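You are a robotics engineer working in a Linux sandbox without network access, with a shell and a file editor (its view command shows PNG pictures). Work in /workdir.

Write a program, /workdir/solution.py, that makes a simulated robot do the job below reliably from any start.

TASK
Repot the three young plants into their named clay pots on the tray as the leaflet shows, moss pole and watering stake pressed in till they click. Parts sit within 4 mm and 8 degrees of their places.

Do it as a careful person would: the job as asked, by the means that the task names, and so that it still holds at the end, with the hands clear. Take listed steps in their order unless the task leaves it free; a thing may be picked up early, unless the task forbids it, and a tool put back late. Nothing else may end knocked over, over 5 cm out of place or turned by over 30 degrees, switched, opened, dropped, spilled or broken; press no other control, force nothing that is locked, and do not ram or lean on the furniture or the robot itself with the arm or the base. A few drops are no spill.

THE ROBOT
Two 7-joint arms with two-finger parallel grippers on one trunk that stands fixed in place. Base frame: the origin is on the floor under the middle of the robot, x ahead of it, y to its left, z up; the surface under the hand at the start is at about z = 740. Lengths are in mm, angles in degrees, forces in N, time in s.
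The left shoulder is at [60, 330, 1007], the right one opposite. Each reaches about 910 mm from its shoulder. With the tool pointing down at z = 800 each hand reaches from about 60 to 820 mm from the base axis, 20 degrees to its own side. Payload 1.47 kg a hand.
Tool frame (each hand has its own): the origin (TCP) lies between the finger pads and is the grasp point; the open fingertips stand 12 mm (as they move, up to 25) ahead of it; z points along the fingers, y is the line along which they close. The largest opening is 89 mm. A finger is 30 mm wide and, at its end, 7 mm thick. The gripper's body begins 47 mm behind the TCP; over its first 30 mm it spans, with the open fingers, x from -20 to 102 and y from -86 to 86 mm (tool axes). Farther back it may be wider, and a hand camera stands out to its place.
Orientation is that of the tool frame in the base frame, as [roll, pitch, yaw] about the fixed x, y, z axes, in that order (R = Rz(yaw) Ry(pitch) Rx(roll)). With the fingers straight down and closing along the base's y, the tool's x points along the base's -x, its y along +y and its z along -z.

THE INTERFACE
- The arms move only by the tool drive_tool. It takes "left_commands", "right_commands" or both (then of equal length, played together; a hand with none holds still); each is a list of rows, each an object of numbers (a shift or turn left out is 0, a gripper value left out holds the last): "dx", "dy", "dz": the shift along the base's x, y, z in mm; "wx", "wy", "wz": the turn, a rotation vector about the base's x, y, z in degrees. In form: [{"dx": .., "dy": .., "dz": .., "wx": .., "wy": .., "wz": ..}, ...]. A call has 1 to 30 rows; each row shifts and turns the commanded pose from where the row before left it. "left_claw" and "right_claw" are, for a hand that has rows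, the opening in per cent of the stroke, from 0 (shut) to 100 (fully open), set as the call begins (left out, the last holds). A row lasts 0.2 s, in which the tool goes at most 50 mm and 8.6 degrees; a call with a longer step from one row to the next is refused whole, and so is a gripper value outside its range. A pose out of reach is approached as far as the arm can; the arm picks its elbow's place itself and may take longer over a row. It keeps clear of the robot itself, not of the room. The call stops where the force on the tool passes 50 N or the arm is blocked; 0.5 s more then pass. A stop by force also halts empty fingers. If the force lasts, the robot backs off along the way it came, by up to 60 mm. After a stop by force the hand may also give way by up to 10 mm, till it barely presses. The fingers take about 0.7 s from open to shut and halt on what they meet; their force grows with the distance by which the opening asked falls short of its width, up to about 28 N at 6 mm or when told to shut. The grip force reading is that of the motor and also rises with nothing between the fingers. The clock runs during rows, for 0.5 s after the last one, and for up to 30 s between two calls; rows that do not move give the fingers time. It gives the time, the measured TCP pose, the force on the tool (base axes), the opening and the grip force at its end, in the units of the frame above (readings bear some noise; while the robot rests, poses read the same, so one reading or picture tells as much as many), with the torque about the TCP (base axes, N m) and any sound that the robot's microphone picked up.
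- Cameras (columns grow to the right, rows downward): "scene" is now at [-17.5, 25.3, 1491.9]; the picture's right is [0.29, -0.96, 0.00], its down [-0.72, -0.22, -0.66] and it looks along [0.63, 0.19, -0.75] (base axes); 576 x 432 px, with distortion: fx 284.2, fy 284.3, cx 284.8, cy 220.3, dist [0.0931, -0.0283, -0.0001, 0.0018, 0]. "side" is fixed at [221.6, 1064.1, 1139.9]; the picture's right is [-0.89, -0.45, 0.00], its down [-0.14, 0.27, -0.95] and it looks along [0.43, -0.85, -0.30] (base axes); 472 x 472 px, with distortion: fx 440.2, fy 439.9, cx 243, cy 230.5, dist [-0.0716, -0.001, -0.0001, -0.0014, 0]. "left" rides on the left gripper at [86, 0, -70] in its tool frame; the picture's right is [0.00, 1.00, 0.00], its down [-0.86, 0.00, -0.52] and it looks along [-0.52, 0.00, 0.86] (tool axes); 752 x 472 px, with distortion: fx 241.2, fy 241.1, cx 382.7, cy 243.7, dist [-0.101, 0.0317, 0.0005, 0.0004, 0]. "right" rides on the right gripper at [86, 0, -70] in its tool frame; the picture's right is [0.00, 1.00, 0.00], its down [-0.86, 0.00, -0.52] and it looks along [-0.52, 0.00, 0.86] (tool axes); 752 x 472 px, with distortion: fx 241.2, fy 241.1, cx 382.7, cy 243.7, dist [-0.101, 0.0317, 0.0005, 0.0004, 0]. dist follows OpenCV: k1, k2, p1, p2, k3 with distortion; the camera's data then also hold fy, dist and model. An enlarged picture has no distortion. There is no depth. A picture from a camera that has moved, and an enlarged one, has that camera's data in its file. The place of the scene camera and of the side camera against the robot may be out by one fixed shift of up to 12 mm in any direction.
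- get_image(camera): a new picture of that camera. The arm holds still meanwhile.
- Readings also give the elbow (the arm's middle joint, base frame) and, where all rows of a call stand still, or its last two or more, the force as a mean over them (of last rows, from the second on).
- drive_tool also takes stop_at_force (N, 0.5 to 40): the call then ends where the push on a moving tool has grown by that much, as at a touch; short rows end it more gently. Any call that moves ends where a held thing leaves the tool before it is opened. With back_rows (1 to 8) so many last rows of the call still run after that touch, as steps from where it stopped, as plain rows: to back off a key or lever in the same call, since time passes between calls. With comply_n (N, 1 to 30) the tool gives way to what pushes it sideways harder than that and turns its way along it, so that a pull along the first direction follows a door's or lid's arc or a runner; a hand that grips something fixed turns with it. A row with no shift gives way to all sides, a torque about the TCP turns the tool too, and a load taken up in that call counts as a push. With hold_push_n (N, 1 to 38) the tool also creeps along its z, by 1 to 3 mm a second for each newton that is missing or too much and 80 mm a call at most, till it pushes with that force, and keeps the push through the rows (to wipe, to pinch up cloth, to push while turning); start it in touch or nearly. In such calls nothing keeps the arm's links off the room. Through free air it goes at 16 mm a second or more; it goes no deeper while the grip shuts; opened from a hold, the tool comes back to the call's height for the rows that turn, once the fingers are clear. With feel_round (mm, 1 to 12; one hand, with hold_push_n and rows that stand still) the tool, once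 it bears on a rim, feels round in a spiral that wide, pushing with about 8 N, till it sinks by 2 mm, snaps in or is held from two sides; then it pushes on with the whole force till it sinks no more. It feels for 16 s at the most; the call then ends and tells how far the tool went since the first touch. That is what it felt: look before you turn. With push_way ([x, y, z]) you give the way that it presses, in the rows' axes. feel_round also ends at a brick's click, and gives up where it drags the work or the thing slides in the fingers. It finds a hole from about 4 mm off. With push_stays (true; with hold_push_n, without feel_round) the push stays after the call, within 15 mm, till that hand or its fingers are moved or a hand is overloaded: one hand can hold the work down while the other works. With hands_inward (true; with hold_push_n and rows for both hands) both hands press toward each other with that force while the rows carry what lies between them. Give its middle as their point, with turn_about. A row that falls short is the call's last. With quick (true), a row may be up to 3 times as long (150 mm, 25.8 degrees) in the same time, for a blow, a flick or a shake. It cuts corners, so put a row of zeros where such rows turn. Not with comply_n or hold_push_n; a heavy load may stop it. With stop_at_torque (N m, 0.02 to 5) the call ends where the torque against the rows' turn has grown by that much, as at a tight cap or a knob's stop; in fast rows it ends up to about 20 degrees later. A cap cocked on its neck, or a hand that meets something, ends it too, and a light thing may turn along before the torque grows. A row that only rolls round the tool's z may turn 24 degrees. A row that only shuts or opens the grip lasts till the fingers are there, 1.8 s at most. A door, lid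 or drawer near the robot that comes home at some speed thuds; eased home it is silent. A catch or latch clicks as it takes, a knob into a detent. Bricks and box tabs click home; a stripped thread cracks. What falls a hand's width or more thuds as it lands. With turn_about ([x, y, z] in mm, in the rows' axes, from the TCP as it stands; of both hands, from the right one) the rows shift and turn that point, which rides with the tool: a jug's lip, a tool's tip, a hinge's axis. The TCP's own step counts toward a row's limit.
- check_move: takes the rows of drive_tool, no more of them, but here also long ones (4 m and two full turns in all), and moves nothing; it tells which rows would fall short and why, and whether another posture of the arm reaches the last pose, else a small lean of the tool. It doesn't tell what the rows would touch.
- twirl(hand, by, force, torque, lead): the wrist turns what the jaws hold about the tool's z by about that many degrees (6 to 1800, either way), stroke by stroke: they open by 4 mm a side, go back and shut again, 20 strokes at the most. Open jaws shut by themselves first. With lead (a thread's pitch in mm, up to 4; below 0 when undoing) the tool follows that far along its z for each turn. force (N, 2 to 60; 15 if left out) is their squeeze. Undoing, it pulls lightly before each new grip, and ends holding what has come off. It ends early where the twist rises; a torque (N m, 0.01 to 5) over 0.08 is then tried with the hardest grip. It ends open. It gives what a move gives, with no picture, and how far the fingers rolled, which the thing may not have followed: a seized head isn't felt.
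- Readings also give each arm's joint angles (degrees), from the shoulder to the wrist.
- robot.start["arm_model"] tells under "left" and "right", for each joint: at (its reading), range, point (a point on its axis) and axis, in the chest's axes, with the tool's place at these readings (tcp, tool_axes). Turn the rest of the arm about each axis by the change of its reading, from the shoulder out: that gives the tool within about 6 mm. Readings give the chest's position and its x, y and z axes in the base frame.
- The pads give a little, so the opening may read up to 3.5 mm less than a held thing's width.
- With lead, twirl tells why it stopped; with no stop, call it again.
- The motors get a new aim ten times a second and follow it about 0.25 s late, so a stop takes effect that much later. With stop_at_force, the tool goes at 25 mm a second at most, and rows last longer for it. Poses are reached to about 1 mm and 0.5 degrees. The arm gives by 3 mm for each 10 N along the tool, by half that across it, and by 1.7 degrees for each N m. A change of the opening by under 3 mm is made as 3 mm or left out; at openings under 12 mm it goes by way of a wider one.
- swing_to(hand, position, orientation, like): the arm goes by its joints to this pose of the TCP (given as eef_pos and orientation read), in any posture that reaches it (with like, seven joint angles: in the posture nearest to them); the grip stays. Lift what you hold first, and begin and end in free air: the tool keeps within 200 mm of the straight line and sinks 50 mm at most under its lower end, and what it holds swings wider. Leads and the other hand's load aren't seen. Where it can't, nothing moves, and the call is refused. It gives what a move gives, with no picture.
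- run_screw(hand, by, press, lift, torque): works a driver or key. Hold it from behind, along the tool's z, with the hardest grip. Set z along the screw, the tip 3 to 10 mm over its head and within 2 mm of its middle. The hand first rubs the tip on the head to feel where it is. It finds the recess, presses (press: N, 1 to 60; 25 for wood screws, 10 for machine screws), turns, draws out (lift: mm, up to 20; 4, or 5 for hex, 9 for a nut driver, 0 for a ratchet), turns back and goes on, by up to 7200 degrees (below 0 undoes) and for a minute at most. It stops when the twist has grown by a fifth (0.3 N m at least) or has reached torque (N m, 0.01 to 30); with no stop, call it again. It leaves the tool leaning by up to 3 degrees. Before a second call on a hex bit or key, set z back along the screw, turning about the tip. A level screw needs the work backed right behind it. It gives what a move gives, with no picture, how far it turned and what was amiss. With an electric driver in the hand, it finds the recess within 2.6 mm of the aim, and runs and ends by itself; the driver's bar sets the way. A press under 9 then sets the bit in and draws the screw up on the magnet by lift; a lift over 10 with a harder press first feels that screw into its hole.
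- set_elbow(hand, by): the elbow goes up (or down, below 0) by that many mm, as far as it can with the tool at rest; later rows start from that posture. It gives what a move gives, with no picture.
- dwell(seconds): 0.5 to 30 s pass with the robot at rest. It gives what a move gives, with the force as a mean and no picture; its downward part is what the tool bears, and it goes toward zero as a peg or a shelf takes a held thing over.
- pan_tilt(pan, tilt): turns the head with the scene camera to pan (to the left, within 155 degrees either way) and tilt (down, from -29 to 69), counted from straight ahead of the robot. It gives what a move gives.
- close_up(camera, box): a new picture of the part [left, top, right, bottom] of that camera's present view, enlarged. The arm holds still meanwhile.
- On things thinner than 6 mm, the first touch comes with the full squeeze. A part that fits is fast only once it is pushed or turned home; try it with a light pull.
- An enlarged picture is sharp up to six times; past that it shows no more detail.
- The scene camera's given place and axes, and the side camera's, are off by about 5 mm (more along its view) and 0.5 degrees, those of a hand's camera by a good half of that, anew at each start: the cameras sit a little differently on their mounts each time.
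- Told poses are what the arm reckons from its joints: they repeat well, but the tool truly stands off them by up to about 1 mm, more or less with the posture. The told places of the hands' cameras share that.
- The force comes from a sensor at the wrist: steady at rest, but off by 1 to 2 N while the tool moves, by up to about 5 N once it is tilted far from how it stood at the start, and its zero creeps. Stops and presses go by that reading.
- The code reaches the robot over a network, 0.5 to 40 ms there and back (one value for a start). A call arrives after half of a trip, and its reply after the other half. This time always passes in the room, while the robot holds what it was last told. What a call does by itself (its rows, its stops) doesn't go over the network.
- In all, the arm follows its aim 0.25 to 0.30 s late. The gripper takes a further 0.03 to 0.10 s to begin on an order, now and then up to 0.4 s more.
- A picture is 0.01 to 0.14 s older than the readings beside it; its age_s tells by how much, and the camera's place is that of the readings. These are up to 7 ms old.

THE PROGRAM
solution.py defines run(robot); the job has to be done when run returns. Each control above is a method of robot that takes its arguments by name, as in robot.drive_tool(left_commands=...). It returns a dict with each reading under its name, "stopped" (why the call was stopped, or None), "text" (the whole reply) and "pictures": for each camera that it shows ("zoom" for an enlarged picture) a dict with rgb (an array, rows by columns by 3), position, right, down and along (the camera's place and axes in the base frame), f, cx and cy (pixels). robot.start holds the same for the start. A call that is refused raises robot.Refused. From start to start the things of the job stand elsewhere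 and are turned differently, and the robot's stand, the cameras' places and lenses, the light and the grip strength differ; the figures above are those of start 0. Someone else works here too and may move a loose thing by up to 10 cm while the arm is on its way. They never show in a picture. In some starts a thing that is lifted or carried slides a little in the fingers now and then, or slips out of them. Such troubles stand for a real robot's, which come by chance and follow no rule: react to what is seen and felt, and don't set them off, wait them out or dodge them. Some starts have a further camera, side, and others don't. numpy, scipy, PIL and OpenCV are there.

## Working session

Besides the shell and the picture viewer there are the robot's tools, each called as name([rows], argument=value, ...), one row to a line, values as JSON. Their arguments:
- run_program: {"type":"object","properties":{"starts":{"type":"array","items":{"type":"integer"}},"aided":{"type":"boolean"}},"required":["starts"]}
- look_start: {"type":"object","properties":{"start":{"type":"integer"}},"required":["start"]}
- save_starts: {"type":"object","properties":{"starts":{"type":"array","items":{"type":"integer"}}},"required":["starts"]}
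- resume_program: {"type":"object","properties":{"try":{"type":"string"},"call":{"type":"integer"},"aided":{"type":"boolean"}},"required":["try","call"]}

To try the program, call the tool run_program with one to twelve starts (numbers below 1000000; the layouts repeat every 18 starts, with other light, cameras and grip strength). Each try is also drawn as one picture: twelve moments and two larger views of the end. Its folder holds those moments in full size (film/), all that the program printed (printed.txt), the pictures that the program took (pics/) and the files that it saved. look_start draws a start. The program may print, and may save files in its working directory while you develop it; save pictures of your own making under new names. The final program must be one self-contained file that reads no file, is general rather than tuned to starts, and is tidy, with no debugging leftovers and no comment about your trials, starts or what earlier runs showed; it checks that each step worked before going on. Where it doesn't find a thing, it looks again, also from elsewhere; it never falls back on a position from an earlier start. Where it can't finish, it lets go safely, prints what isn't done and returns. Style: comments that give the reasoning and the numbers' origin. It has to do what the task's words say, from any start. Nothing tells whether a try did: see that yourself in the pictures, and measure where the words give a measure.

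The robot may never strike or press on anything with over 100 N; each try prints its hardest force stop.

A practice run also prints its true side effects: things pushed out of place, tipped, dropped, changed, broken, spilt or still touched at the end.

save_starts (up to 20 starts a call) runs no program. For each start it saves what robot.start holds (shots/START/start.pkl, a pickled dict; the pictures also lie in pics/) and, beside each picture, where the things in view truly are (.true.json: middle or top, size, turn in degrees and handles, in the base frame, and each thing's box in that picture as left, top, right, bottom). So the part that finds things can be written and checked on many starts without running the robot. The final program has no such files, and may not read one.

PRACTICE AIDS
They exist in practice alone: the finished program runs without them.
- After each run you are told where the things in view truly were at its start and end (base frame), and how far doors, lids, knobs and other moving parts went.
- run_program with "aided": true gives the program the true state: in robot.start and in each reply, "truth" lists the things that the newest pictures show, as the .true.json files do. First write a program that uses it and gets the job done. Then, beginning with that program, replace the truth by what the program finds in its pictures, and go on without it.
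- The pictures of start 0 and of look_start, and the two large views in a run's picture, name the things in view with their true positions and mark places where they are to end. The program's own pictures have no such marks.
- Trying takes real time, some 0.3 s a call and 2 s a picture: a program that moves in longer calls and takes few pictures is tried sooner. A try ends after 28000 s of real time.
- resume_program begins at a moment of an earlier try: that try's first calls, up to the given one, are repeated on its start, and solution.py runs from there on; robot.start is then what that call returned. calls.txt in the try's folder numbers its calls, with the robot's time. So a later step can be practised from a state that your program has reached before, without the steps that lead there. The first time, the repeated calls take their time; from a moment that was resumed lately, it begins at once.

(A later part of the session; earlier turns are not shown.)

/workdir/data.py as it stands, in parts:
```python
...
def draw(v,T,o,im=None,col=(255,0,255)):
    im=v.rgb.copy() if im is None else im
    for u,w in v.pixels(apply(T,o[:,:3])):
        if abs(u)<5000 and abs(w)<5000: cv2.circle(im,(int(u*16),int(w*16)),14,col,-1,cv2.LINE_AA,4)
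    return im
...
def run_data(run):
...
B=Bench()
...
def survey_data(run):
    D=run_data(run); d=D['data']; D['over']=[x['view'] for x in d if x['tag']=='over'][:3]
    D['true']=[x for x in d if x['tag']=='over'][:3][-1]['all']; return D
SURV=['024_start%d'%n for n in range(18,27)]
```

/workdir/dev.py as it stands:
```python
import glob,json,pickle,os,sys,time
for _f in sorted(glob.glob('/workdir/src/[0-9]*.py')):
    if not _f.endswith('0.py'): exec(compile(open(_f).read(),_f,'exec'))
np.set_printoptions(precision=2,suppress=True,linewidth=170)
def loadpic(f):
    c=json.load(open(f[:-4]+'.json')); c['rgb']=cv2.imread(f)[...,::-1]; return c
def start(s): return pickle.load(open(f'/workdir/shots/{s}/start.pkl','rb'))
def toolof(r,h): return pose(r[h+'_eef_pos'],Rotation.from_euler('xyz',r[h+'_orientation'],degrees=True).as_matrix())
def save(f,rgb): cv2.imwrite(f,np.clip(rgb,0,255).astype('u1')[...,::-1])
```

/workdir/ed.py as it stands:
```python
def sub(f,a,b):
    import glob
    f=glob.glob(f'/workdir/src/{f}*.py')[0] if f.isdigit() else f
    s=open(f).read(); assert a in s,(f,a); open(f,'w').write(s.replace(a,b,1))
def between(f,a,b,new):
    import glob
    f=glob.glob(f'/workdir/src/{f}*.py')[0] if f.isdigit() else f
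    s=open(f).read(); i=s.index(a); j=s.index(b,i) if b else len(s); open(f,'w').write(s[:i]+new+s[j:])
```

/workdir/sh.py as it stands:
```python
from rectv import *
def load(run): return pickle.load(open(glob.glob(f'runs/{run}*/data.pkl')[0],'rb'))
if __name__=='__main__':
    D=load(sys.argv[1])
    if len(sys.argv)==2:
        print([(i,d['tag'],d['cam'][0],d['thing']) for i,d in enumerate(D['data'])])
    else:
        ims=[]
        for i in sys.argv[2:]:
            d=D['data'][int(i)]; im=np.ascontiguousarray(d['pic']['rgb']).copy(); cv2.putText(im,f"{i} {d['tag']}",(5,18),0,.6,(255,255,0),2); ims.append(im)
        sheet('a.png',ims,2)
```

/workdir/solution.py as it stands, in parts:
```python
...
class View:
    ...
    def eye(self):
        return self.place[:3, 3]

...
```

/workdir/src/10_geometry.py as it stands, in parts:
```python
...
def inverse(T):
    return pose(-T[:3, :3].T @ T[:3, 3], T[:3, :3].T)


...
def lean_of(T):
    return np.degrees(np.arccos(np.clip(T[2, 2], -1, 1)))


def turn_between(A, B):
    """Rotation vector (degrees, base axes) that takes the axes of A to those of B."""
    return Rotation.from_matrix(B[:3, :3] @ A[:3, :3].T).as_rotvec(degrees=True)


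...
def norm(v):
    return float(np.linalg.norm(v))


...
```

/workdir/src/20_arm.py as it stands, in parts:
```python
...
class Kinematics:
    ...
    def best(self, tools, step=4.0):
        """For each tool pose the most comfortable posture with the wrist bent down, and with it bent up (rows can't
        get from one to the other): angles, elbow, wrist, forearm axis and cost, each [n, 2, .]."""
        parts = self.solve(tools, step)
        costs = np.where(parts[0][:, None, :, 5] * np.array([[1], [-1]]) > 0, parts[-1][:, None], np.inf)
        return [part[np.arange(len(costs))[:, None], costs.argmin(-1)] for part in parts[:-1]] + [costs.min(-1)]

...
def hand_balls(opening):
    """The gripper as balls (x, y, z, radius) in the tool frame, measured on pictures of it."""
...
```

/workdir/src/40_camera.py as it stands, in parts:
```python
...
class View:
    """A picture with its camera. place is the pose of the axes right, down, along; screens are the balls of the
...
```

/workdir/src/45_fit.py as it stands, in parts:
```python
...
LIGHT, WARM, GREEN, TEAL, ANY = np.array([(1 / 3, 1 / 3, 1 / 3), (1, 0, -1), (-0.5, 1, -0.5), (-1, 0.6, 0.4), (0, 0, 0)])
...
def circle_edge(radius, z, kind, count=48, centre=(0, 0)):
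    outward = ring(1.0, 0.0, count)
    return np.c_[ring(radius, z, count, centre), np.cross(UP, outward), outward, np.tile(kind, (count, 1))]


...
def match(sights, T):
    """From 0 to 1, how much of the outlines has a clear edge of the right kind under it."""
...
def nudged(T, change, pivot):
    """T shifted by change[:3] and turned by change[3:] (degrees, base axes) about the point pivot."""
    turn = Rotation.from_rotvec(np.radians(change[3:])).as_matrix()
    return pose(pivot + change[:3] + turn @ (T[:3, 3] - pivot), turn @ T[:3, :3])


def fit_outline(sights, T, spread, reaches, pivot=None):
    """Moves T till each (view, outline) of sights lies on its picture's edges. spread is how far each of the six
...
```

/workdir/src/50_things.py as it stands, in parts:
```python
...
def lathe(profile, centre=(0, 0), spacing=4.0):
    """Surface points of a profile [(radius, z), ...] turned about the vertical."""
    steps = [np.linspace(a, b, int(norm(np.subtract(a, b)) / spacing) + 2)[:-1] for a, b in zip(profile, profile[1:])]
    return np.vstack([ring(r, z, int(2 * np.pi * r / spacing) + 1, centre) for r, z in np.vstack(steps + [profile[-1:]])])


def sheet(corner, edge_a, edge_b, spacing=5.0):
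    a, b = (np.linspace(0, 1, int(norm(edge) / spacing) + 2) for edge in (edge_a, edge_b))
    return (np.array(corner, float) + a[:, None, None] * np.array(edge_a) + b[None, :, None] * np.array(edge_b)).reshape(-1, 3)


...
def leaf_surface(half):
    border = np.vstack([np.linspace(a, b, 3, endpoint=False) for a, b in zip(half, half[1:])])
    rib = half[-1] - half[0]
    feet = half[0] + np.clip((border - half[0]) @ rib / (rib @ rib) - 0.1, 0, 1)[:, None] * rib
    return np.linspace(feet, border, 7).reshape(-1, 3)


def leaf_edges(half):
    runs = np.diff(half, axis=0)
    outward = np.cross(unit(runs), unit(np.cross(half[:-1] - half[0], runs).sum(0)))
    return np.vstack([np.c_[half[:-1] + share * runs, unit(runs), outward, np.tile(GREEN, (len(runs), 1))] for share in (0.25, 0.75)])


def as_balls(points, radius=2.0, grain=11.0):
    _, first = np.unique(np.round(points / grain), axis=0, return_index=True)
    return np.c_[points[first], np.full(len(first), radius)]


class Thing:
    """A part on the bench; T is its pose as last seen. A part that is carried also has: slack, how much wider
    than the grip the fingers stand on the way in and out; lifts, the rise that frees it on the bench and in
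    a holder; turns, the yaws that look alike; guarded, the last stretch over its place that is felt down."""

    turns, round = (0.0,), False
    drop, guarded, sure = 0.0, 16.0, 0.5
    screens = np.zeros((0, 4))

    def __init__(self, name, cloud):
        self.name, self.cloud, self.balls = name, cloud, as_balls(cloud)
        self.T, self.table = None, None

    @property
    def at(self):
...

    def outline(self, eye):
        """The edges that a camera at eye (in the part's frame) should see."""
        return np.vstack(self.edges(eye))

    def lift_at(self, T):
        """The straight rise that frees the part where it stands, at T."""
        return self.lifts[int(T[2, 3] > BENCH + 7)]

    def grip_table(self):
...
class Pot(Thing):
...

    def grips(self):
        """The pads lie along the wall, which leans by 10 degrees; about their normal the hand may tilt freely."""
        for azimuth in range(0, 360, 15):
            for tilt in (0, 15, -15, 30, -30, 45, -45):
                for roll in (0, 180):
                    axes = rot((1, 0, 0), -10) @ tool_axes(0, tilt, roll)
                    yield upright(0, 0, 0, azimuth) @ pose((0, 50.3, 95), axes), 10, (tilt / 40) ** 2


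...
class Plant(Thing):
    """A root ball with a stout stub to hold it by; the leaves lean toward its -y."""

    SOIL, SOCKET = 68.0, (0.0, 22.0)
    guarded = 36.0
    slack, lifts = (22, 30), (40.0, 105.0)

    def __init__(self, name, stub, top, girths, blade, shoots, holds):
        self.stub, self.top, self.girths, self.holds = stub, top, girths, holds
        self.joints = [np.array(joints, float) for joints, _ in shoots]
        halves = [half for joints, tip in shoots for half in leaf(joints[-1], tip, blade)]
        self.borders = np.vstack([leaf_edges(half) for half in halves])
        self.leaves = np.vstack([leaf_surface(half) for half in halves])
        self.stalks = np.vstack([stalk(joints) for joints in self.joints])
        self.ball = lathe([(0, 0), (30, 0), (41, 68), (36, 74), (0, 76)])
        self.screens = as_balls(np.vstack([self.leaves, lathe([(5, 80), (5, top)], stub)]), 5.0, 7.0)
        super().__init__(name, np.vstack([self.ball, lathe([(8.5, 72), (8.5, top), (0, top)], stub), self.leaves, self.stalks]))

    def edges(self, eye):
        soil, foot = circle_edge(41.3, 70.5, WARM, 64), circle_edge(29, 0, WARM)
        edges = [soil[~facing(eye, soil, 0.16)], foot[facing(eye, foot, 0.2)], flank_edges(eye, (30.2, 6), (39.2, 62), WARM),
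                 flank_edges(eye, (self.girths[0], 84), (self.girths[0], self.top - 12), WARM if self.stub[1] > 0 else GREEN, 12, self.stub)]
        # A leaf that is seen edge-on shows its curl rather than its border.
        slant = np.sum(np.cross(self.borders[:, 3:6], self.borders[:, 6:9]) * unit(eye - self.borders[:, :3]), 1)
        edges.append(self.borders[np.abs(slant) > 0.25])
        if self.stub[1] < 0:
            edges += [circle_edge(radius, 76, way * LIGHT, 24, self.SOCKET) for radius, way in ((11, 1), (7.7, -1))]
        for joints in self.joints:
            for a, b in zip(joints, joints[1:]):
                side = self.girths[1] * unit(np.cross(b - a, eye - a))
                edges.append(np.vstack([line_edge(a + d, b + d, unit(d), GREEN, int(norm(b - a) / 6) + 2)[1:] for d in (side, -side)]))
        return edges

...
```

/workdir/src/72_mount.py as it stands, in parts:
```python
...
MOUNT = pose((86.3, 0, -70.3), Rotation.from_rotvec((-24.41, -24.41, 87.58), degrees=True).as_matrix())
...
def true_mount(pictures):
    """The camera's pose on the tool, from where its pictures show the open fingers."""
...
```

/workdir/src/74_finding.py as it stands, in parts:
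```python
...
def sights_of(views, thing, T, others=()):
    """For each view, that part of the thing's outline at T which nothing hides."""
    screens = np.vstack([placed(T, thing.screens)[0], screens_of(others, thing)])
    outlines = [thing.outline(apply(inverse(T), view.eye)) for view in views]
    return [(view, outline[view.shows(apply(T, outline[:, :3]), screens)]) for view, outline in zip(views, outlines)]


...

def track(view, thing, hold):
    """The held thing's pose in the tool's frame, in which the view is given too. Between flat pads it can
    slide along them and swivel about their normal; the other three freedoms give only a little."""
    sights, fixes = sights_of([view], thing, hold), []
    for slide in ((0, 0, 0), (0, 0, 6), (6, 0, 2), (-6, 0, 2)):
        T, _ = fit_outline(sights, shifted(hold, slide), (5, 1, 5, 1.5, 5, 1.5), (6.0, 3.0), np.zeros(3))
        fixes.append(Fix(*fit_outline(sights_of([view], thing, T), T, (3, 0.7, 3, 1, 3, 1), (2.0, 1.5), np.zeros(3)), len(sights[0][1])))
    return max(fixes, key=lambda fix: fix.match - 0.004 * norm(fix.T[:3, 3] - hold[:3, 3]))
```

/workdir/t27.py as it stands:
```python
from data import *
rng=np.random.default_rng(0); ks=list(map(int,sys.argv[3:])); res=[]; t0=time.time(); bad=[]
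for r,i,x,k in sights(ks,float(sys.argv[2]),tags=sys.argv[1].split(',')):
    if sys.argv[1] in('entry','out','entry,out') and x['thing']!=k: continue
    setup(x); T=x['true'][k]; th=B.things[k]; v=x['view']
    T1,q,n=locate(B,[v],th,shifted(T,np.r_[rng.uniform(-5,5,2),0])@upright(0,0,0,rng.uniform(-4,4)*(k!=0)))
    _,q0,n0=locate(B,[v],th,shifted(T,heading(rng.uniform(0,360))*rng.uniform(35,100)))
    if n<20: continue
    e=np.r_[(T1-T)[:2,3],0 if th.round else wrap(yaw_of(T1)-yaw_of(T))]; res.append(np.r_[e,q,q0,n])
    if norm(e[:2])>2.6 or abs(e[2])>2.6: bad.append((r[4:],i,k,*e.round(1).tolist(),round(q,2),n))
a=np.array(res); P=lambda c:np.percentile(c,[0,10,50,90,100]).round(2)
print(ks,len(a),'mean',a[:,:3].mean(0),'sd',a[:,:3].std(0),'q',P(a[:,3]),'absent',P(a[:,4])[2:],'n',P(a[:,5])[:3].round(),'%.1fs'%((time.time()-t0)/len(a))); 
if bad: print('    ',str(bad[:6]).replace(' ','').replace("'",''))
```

```bash
cd /workdir && python3 - <<'E'
from data import *
ims=[]
for r,ii in(('023_start0',(86,88,89)),('023_start5',(86,88,89))):
  D=run_data(r)
  for i in ii:
    x=D['data'][i]; h=x['cam']; hold=[l[1] for l in x['load'] if l[0]==9][0]; th=B.things[9]
    v=View(x['pic'],D['mount'][h],hand_balls(round(x['state'][h+'_opening']))); v.rgb=x['view'].rgb
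    s=sights_of([v],th,hold); best=[]
    for ax in np.r_[np.zeros((1,3)),4*np.eye(3),-4*np.eye(3)]:
        T=nudged(hold,np.r_[0,0,0,ax],np.zeros(3)); T,q=fit_outline(s,T,(3,1,3,4,4,4),(6,3,2,1.5),np.zeros(3)); best.append((q,T))
    q,T=max(best,key=lambda b:b[0]); print(r,i,np.round([b[0] for b in best],2),turn_between(hold,T),(T@inverse(hold))[:3,3],lean_of(x['tool']@T).round(1),x['tilt'][9],x['state']['left_opening'])
    im=draw(v,hold,s[0][1],col=(255,255,0)); ims.append(draw(v,T,s[0][1],im)[:430,130:630])
sheet('a.png',ims,3)
E
```

```text
023_start0 86 [0.58 0.57 0.53 0.51 0.58 0.58 0.32] [-0.53  0.46 -0.15] [ 0.19 -0.07  0.44] 0.4 0 31.9
023_start0 88 [0.39 0.38 0.22 0.13 0.42 0.43 0.39] [ 2.48 -1.8  -2.64] [2.13 0.   0.43] 2.9 5 30.7
023_start0 89 [0.32 0.42 0.22 0.12 0.44 0.43 0.28] [ 1.34  0.19 -2.89] [3.02 0.38 1.95] 3.0 5 30.7
023_start5 86 [0.7  0.42 0.66 0.18 0.7  0.57 0.63] [-1.11  0.32 -0.82] [ 0.39 -1.15  0.34] 0.9 1 32.3
023_start5 88 [0.44 0.22 0.42 0.17 0.54 0.24 0.48] [-0.92  0.35 -1.93] [ 0.84 -0.49  0.42] 2.2 2 32.0
023_start5 89 [0.33 0.23 0.47 0.16 0.44 0.32 0.57] [-0.86  0.29 -2.07] [ 0.87 -0.42  0.46] 2.3 2 32.0
```

View /workdir/a.png

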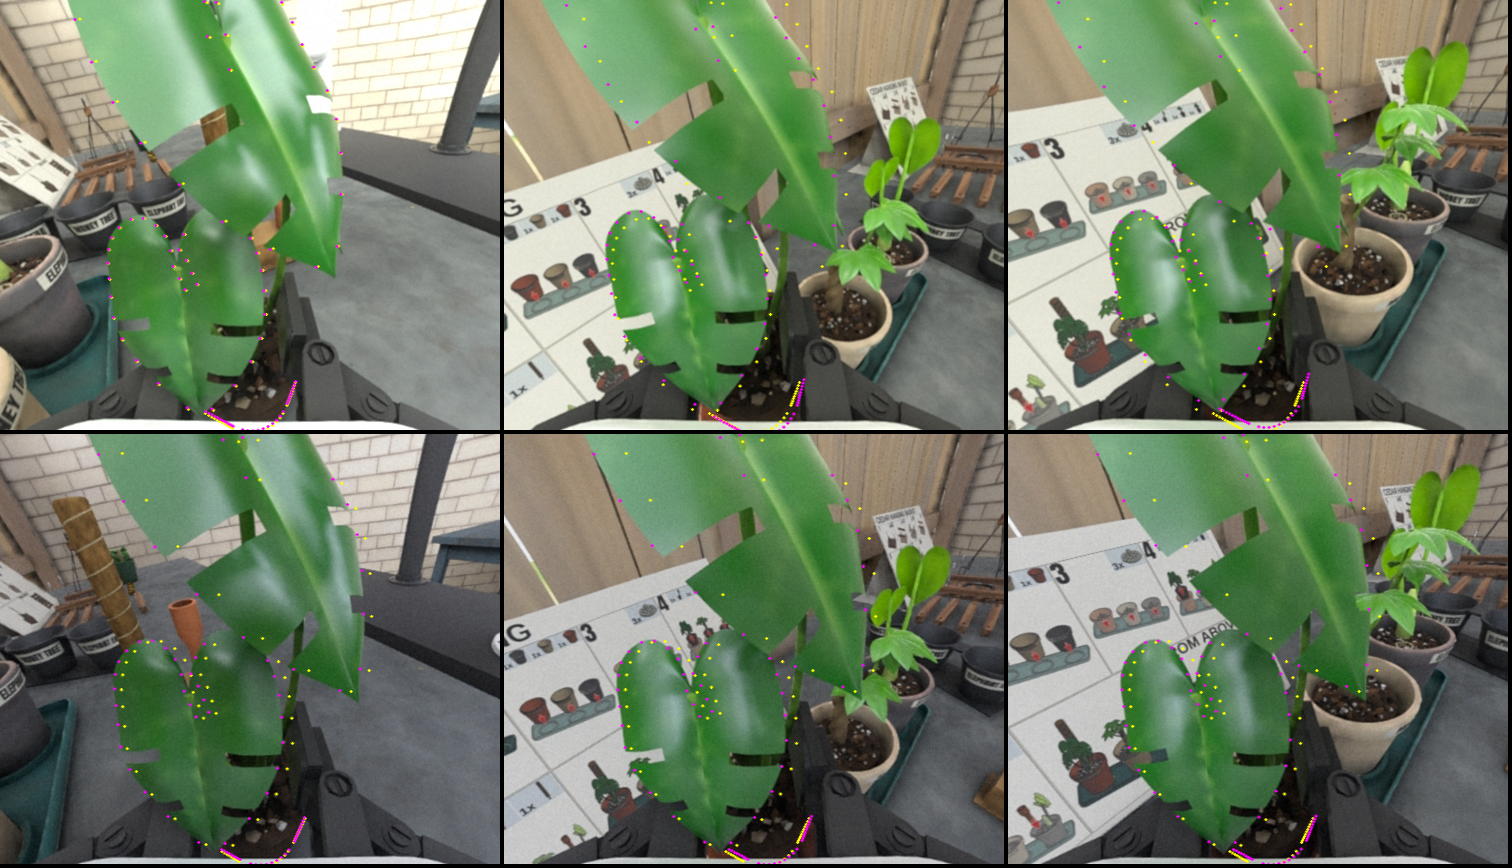

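```bash
cd /workdir && python3 - <<'E'
from ed import *
sub('50',"for share in (0.25, 0.75)])","for share in (0.12, 0.37, 0.63, 0.88)])")
sub('50','def as_balls','''def first_hit(eye, points, triangles):
    """Where the ray from the eye to each point first meets a triangle, in parts of its length; inf where it meets none."""
    corners = triangles - eye
    weights = np.einsum("tij,nj->nti", np.linalg.pinv(corners.transpose(0, 2, 1)), points - eye)
    return np.where((weights > 0).all(-1), 1 / np.maximum(weights.sum(-1), 1e-9), np.inf).min(1)


def as_balls''')
sub('50','''        self.leaves = np.vstack([leaf_surface(half) for half in halves])
''','''        self.leaves = np.vstack([leaf_surface(half) for half in halves])
        self.facets = np.array([(0.9 * half[0] + 0.1 * half[-1], a, b) for half in halves for a, b in zip(half, half[1:])])
''')
sub('50',"as_balls(np.vstack([self.leaves, lathe([(5, 80), (5, top)], stub)]), 5.0, 7.0)","as_balls(lathe([(5, 80), (5, top)], stub), 5.0, 7.0)")
sub('50','''    def grips(self):
        """The jaws are centred''','''    def outline(self, eye):
        """Leaves hide what is behind them, and green doesn't show against them."""
        edges = super().outline(eye)
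        hit = first_hit(eye, edges[:, :3] + 2.5 * edges[:, 6:9], self.facets)
        return edges[hit > np.where((edges[:, 9:] == GREEN).all(1), 100, 1)]

    def grips(self):
        """The jaws are centred''')
sub('50',"circle_edge(29, 0, WARM)","circle_edge(29, 0, WARM, 24)")
between('74','def track',None,'''def track(view, thing, hold):
    """The held thing's pose in the tool's frame, in which the view is given too. It may have slid along the pads,
    and a plant may also have swivelled between them."""
    sights, fixes, swivel = sights_of([view], thing, hold), [], thing.swivel
    slides = [(0, 0, 0), (0, 0, 6), (0, 0, -6), (6, 0, 0), (-6, 0, 0)]
    turns = np.vstack([3 * np.eye(3), -3 * np.eye(3)]) if swivel > 1 else []
    for change in [(*slide, 0, 0, 0) for slide in slides] + [(0, 0, 0, *turn) for turn in turns]:
        T = nudged(hold, np.array(change, float), np.zeros(3))
        T, _ = fit_outline(sights, T, (5, 1, 5, swivel, swivel, swivel), (5.0, 3.0, 1.5), np.zeros(3))
        fixes.append(Fix(T, match(sights, T), len(sights[0][1])))
    best = max(fixes, key=lambda fix: fix.match - 0.004 * norm(fix.T[:3, 3] - hold[:3, 3]))
    return Fix(*fit_outline(sights_of([view], thing, best.T), best.T, (2, 0.5, 2, *[swivel / 2] * 3), (2.0, 1.2), np.zeros(3)), best.count)
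''')
sub('50',"drop, guarded, sure = 0.0, 16.0, 0.5","drop, guarded, sure, swivel = 0.0, 16.0, 0.5, 0.2")
sub('50',"    guarded = 36.0\n","    guarded, sure, swivel = 36.0, 0.42, 3.0\n")
E
python3 t35.py 6 7 8 9 10 11 12 13 2>&1 | cut -c1-170; for k in 9 10 11; do python3 t27.py entry,out 420 $k 2>&1 | tail -3| cut -c1-300;  python3 t27.py top,socket,over 560 $k 2>&1 | tail -3| cut -c1-300; done
```

```text
0  28 k6    0/7t | 0,0,0>-1,-1,0 t0/0.0 y0 q0.9 | 0,0,-1>0,-1,2 t0/0.4 y0 q1.0 
0  34 k7   28/7t | 0,0,0>0,0,0 t0/0.0 y0 q1.0 | 0,0,0>0,1,2 t1/0.6 y0 q1.0 
0  40 k8    1/8t | 0,0,0>0,1,-1 t0/0.0 y0 q1.0 | -1,-1,0>0,-1,2 t0/0.3 y0 q1.0 
0  46 k11  -81/29  | 0,0,0>0,-1,0 t0/0.8 y0 q0.6 | 0,0,2>1,-2,-1 t0/0.5 y0 q0.8 | 0,0,2>-1,-1,-1 t1/0.6 y0 q0.7 
0  54 k10    0/75t | 0,0,0>0,0,1 t0/0.3 y0 q0.7 | 0,0,-1>0,0,0 t0/0.3 y0 q0.7 | 1,0,0>1,0,1 t0/0.3 y0 q0.6 
0  62 k10    0/60t | 0,0,-1>0,0,0 t0/0.7 y0 q0.6 | 1,0,0>1,0,0 t0/0.8 y0 q0.6 | 1,0,-1>0,0,0 t0/1.1 y0 q0.6 
0  70 k9   44/74t | -1,1,0>-1,1,-2 t0/0.6 y0 q0.7 | -1,1,1>-2,1,-1 t2/1.4 y0 q0.8 | -1,1,2>-2,1,0 t2/1.3 y-1 q0.8 
0  78 k9  -90/45t | 0,1,0>1,0,0 t0/0.6 y0 q0.8 | 1,-4,2>0,0,-2 t2/2.2 y-1 q0.7 | 0,-5,1>-1,0,-2 t2/2.8 y0 q0.8 
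0  86 k9   44/85t | 0,0,0>-1,0,0 t0/0.4 y-1 q0.7 | 1,1,-2>0,-1,1 t5/4.8 y-1 q0.7 | 1,1,-2>0,-1,0 t5/4.6 y-1 q0.7 
0  96 k12  119/45t | 1,0,0>0,0,-3 t0/0.0 y0 q0.9 | 1,0,0>1,1,-1 t0/0.5 y0 q1.0 | 0,0,0>0,0,-3 t1/0.4 y0 q0.7 
0 104 k13  104/15t | 0,0,0>-1,1,0 t0/0.1 y0 q0.8 | 0,0,0>-1,1,0 t0/0.4 y0 q0.9 | 0,-1,0>-1,0,0 t0/0.2 y0 q0.9 
3  28 k8   -2/7  | 0,0,0>0,1,1 t1/0.0 y0 q0.9 | 0,0,0>0,1,1 t0/0.5 y0 q0.9 
3  34 k6   90/15t | 0,0,0>1,0,2 t0/0.0 y0 q1.0 | -1,0,0>0,0,2 t0/0.2 y0 q0.9 
3  40 k7  119/16t | 0,1,0>0,1,1 t0/0.0 y0 q0.9 | -1,1,0>0,2,2 t0/0.4 y0 q1.0 
3  46 k11  -20/71t | 0,-1,-1>0,-1,0 t0/0.7 y0 q0.7 | 1,-1,0>1,-1,1 t0/1.6 y0 q0.7 | 0,0,-1>1,-1,-1 t0/1.8 y0 q0.7 
3  54 k11  -81/59t | 0,0,0>1,0,0 t0/0.4 y0 q0.8 | -1,0,0>0,0,1 t0/0.3 y0 q0.8 | 0,0,0>0,0,0 t0/0.3 y0 q0.7 
3  62 k10    0/75t | 1,1,-1>0,2,0 t1/0.7 y0 q0.6 | 0,1,-2>0,2,-1 t1/0.5 y0 q0.6 | -1,0,-2>-1,1,-1 t1/0.6 y0 q0.6 
3  70 k10    0/60t | 1,1,-1>1,1,0 t1/0.9 y0 q0.6 | 1,0,0>1,0,1 t0/0.9 y0 q0.6 | 1,0,-1>0,0,0 t0/0.7 y0 q0.5 
3  78 k9   44/84t | -1,0,0>0,1,1 t0/0.4 y0 q0.6 | -1,-1,0>0,1,1 t0/0.7 y0 q0.7 | -2,-1,0>-1,0,1 t0/0.6 y0 q0.7 
3  86 k9   44/84t | 0,-1,0>1,-1,1 t0/0.5 y0 q0.7 | -1,1,1>-1,-1,1 t1/0.5 y-1 q0.6 | 0,0,1>-1,-1,2 t1/0.7 y-1 q0.7 
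3  96 k12   74/45t | 0,0,0>1,0,-1 t0/0.0 y0 q1.0 | -1,0,0>0,0,-2 t0/0.4 y0 q1.0 | 0,0,-1>0,0,-2 t0/0.2 y0 q1.0 
3 104 k13   74/30t | 0,0,0>1,0,1 t0/0.0 y0 q0.7 | 0,0,1>1,0,2 t0/0.1 y0 q0.8 | 0,0,0>1,0,1 t0/0.1 y0 q0.7 
5  28 k6  134/0t | 0,0,0>1,1,0 t0/0.0 y0 q0.9 | 0,0,-1>1,1,0 t0/0.3 y0 q0.9 
5  34 k7 -149/16  | 0,0,0>1,1,0 t0/0.0 y0 q0.9 | 1,0,0>0,1,1 t0/0.3 y0 q0.7 
5  40 k8   -1/8t | 0,-1,0>0,0,1 t0/0.0 y0 q1.0 | 1,0,-1>1,1,0 t0/0.2 y0 q1.0 
5  46 k11  -81/30  | 1,0,-1>0,1,-1 t0/0.9 y0 q0.6 | 0,1,0>-1,0,-1 t1/0.6 y0 q0.7 | 0,1,0>-1,1,-1 t0/0.3 y0 q0.7 
5  54 k10  -15/59t | 1,1,-1>0,1,-1 t0/0.7 y-1 q0.7 | 1,0,-1>1,1,0 t0/1.0 y0 q0.6 | 1,0,-1>1,0,0 t0/1.2 y0 q0.6 
5  62 k10    0/60t | 1,0,-1>1,0,-1 t1/1.1 y-1 q0.6 | 1,0,0>1,1,0 t1/1.4 y-1 q0.6 | 1,0,-1>0,1,0 t0/0.9 y-1 q0.5 
5  70 k9   44/74t | 0,0,0>1,-1,0 t0/0.5 y-1 q0.7 | 0,-1,0>1,1,1 t1/1.4 y-1 q0.8 | 0,0,1>1,2,1 t1/1.6 y-1 q0.7 
5  78 k9  -89/45t | 0,0,0>1,0,0 t0/0.2 y0 q0.8 | 0,0,0>0,1,0 t0/0.8 y0 q0.8 | -1,0,0>-1,0,1 t0/0.3 y0 q0.8 
5  86 k9   44/84t | -1,1,0>0,0,0 t1/1.0 y0 q0.7 | -2,-1,0>-1,-1,0 t2/2.3 y0 q0.6 | -1,-1,0>0,-1,0 t2/2.2 y0 q0.7 
5  96 k12  104/29t | 1,0,0>0,0,-4 t0/0.2 y0 q0.6 | 1,0,1>-1,0,-5 t0/0.4 y0 q0.8 | 1,-1,-1>0,0,-5 t0/0.3 y0 q0.7 
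5 104 k13   44/14t | 1,0,0>0,1,-1 t0/0.0 y0 q0.9 | 0,1,0>0,0,1 t0/0.4 y0 q0.9 | 1,0,0>1,-1,1 t0/0.2 y0 q0.9 
    screens = np.vstack([placed(T, thing.screens)[0], screens_of(others, thing)])
                                   ^^^^^^^^^^^^^
AttributeError: 'list' object has no attribute 'screens'
    screens = np.vstack([placed(T, thing.screens)[0], screens_of(others, thing)])
                                   ^^^^^^^^^^^^^
AttributeError: 'list' object has no attribute 'screens'
    screens = np.vstack([placed(T, thing.screens)[0], screens_of(others, thing)])
                                   ^^^^^^^^^^^^^
AttributeError: 'list' object has no attribute 'screens'
    screens = np.vstack([placed(T, thing.screens)[0], screens_of(others, thing)])
                                   ^^^^^^^^^^^^^
AttributeError: 'list' object has no attribute 'screens'
    screens = np.vstack([placed(T, thing.screens)[0], screens_of(others, thing)])
                                   ^^^^^^^^^^^^^
AttributeError: 'list' object has no attribute 'screens'
    screens = np.vstack([placed(T, thing.screens)[0], screens_of(others, thing)])
                                   ^^^^^^^^^^^^^
AttributeError: 'list' object has no attribute 'screens'
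```

```bash
cd /workdir && python3 - <<'E'
from dev import *
for s in range(0,18,3):
    st=start(s)
    for h in('left','right'):
        M=inverse(toolof(st,h))@View(st['pictures'][h]).place; T=true_mount([st['pictures'][h]])
        print(s,h,M[:3,3],turn_between(MOUNT,M),(T-MOUNT)[:3,3],st[h+'_eef_pos'],st[h+'_opening'])
E
python3 - <<'E'
from data import *
for r in SURV[:5]:
    D=survey_data(r)
    for h in('left','right'): print(r,h,(true_mount([D['start']['pictures'][h]])-D['mount'][h])[:3,3])
print(D['data'][5]['pic'].keys()); x=D['data'][5]; print(inverse(x['tool'])@View(x['pic']).place-MOUNT)
E
```

```text
0 left [ 86.3   1.1 -70.5] [-0.02 -0.03 -0.06] [ 2.06  3.04 -1.16] [434.9, 157.4, 1042.9] 88.8
0 right [ 87.14  -0.16 -69.66] [-0.05  0.03 -0.03] [-0.12 -0.74 -0.33] [437.9, -150.4, 1066.1] 88.8
3 left [ 87.28  -0.77 -70.75] [-0.02  0.03 -0.07] [-2.71 -1.16 -1.13] [435.5, 157.0, 1072.9] 88.8
3 right [ 85.98  -0.7  -70.55] [ 0.01  0.03 -0.06] [-3.27  2.37  6.04] [448.5, -315.0, 1049.8] 88.8
6 left [ 85.8   -1.85 -70.8 ] [-0.01 -0.04  0.07] [-2.48 -0.42  2.99] [443.2, 134.7, 1060.7] 88.9
6 right [ 85.08   0.4  -70.35] [-0.01 -0.    0.02] [ 4.89  1.13 -2.91] [419.7, -195.5, 1081.4] 88.9
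9 left [ 85.13  -1.38 -70.65] [-0.02 -0.   -0.03] [-1.7   1.63 -0.49] [440.0, 144.9, 1047.1] 88.7
9 right [ 85.9    0.75 -70.  ] [ 0.03  0.   -0.  ] [ 5.17  0.85 -3.91] [419.9, -194.6, 1021.7] 88.7
12 left [ 87.72   1.28 -70.44] [ 0.07 -0.04  0.08] [-2.03  0.69  2.28] [433.2, 162.7, 1029.0] 88.7
12 right [ 86.82  -0.68 -70.05] [0.07 0.04 0.02] [ 1.23  0.46 -1.7 ] [436.3, -154.4, 1026.7] 88.7
15 left [ 84.7   -0.35 -70.5 ] [0.08 0.06 0.09] [ 3.66  0.9  -1.07] [616.8, 227.0, 986.2] 88.8
15 right [ 86.1   1.  -70.2] [0.04 0.05 0.02] [-4.28 -0.2   5.55] [444.6, -127.9, 1031.3] 88.8
024_start18 left [-0.05  0.02  0.  ]
024_start18 right [ 0.02  0.01 -0.04]
024_start19 left [-0.02  0.02  0.04]
024_start19 right [-0.04  0.    0.03]
024_start20 left [ 0.03 -0.05 -0.07]
024_start20 right [ 0.01 -0.    0.26]
024_start21 left [ 0.04 -0.05 -0.04]
024_start21 right [ 0.02  0.   -0.02]
024_start22 left [-0.03  0.   -0.09]
024_start22 right [-0.01 -0.01  0.05]
dict_keys(['position', 'right', 'down', 'along', 'f', 'cx', 'cy', 'fy', 'dist', 'model', 'age_s', 'rgb'])
[[ 0.    0.   -0.   -1.19]
 [-0.    0.    0.   -1.36]
 [ 0.   -0.   -0.   -0.53]
 [ 0.    0.    0.    0.  ]]
```

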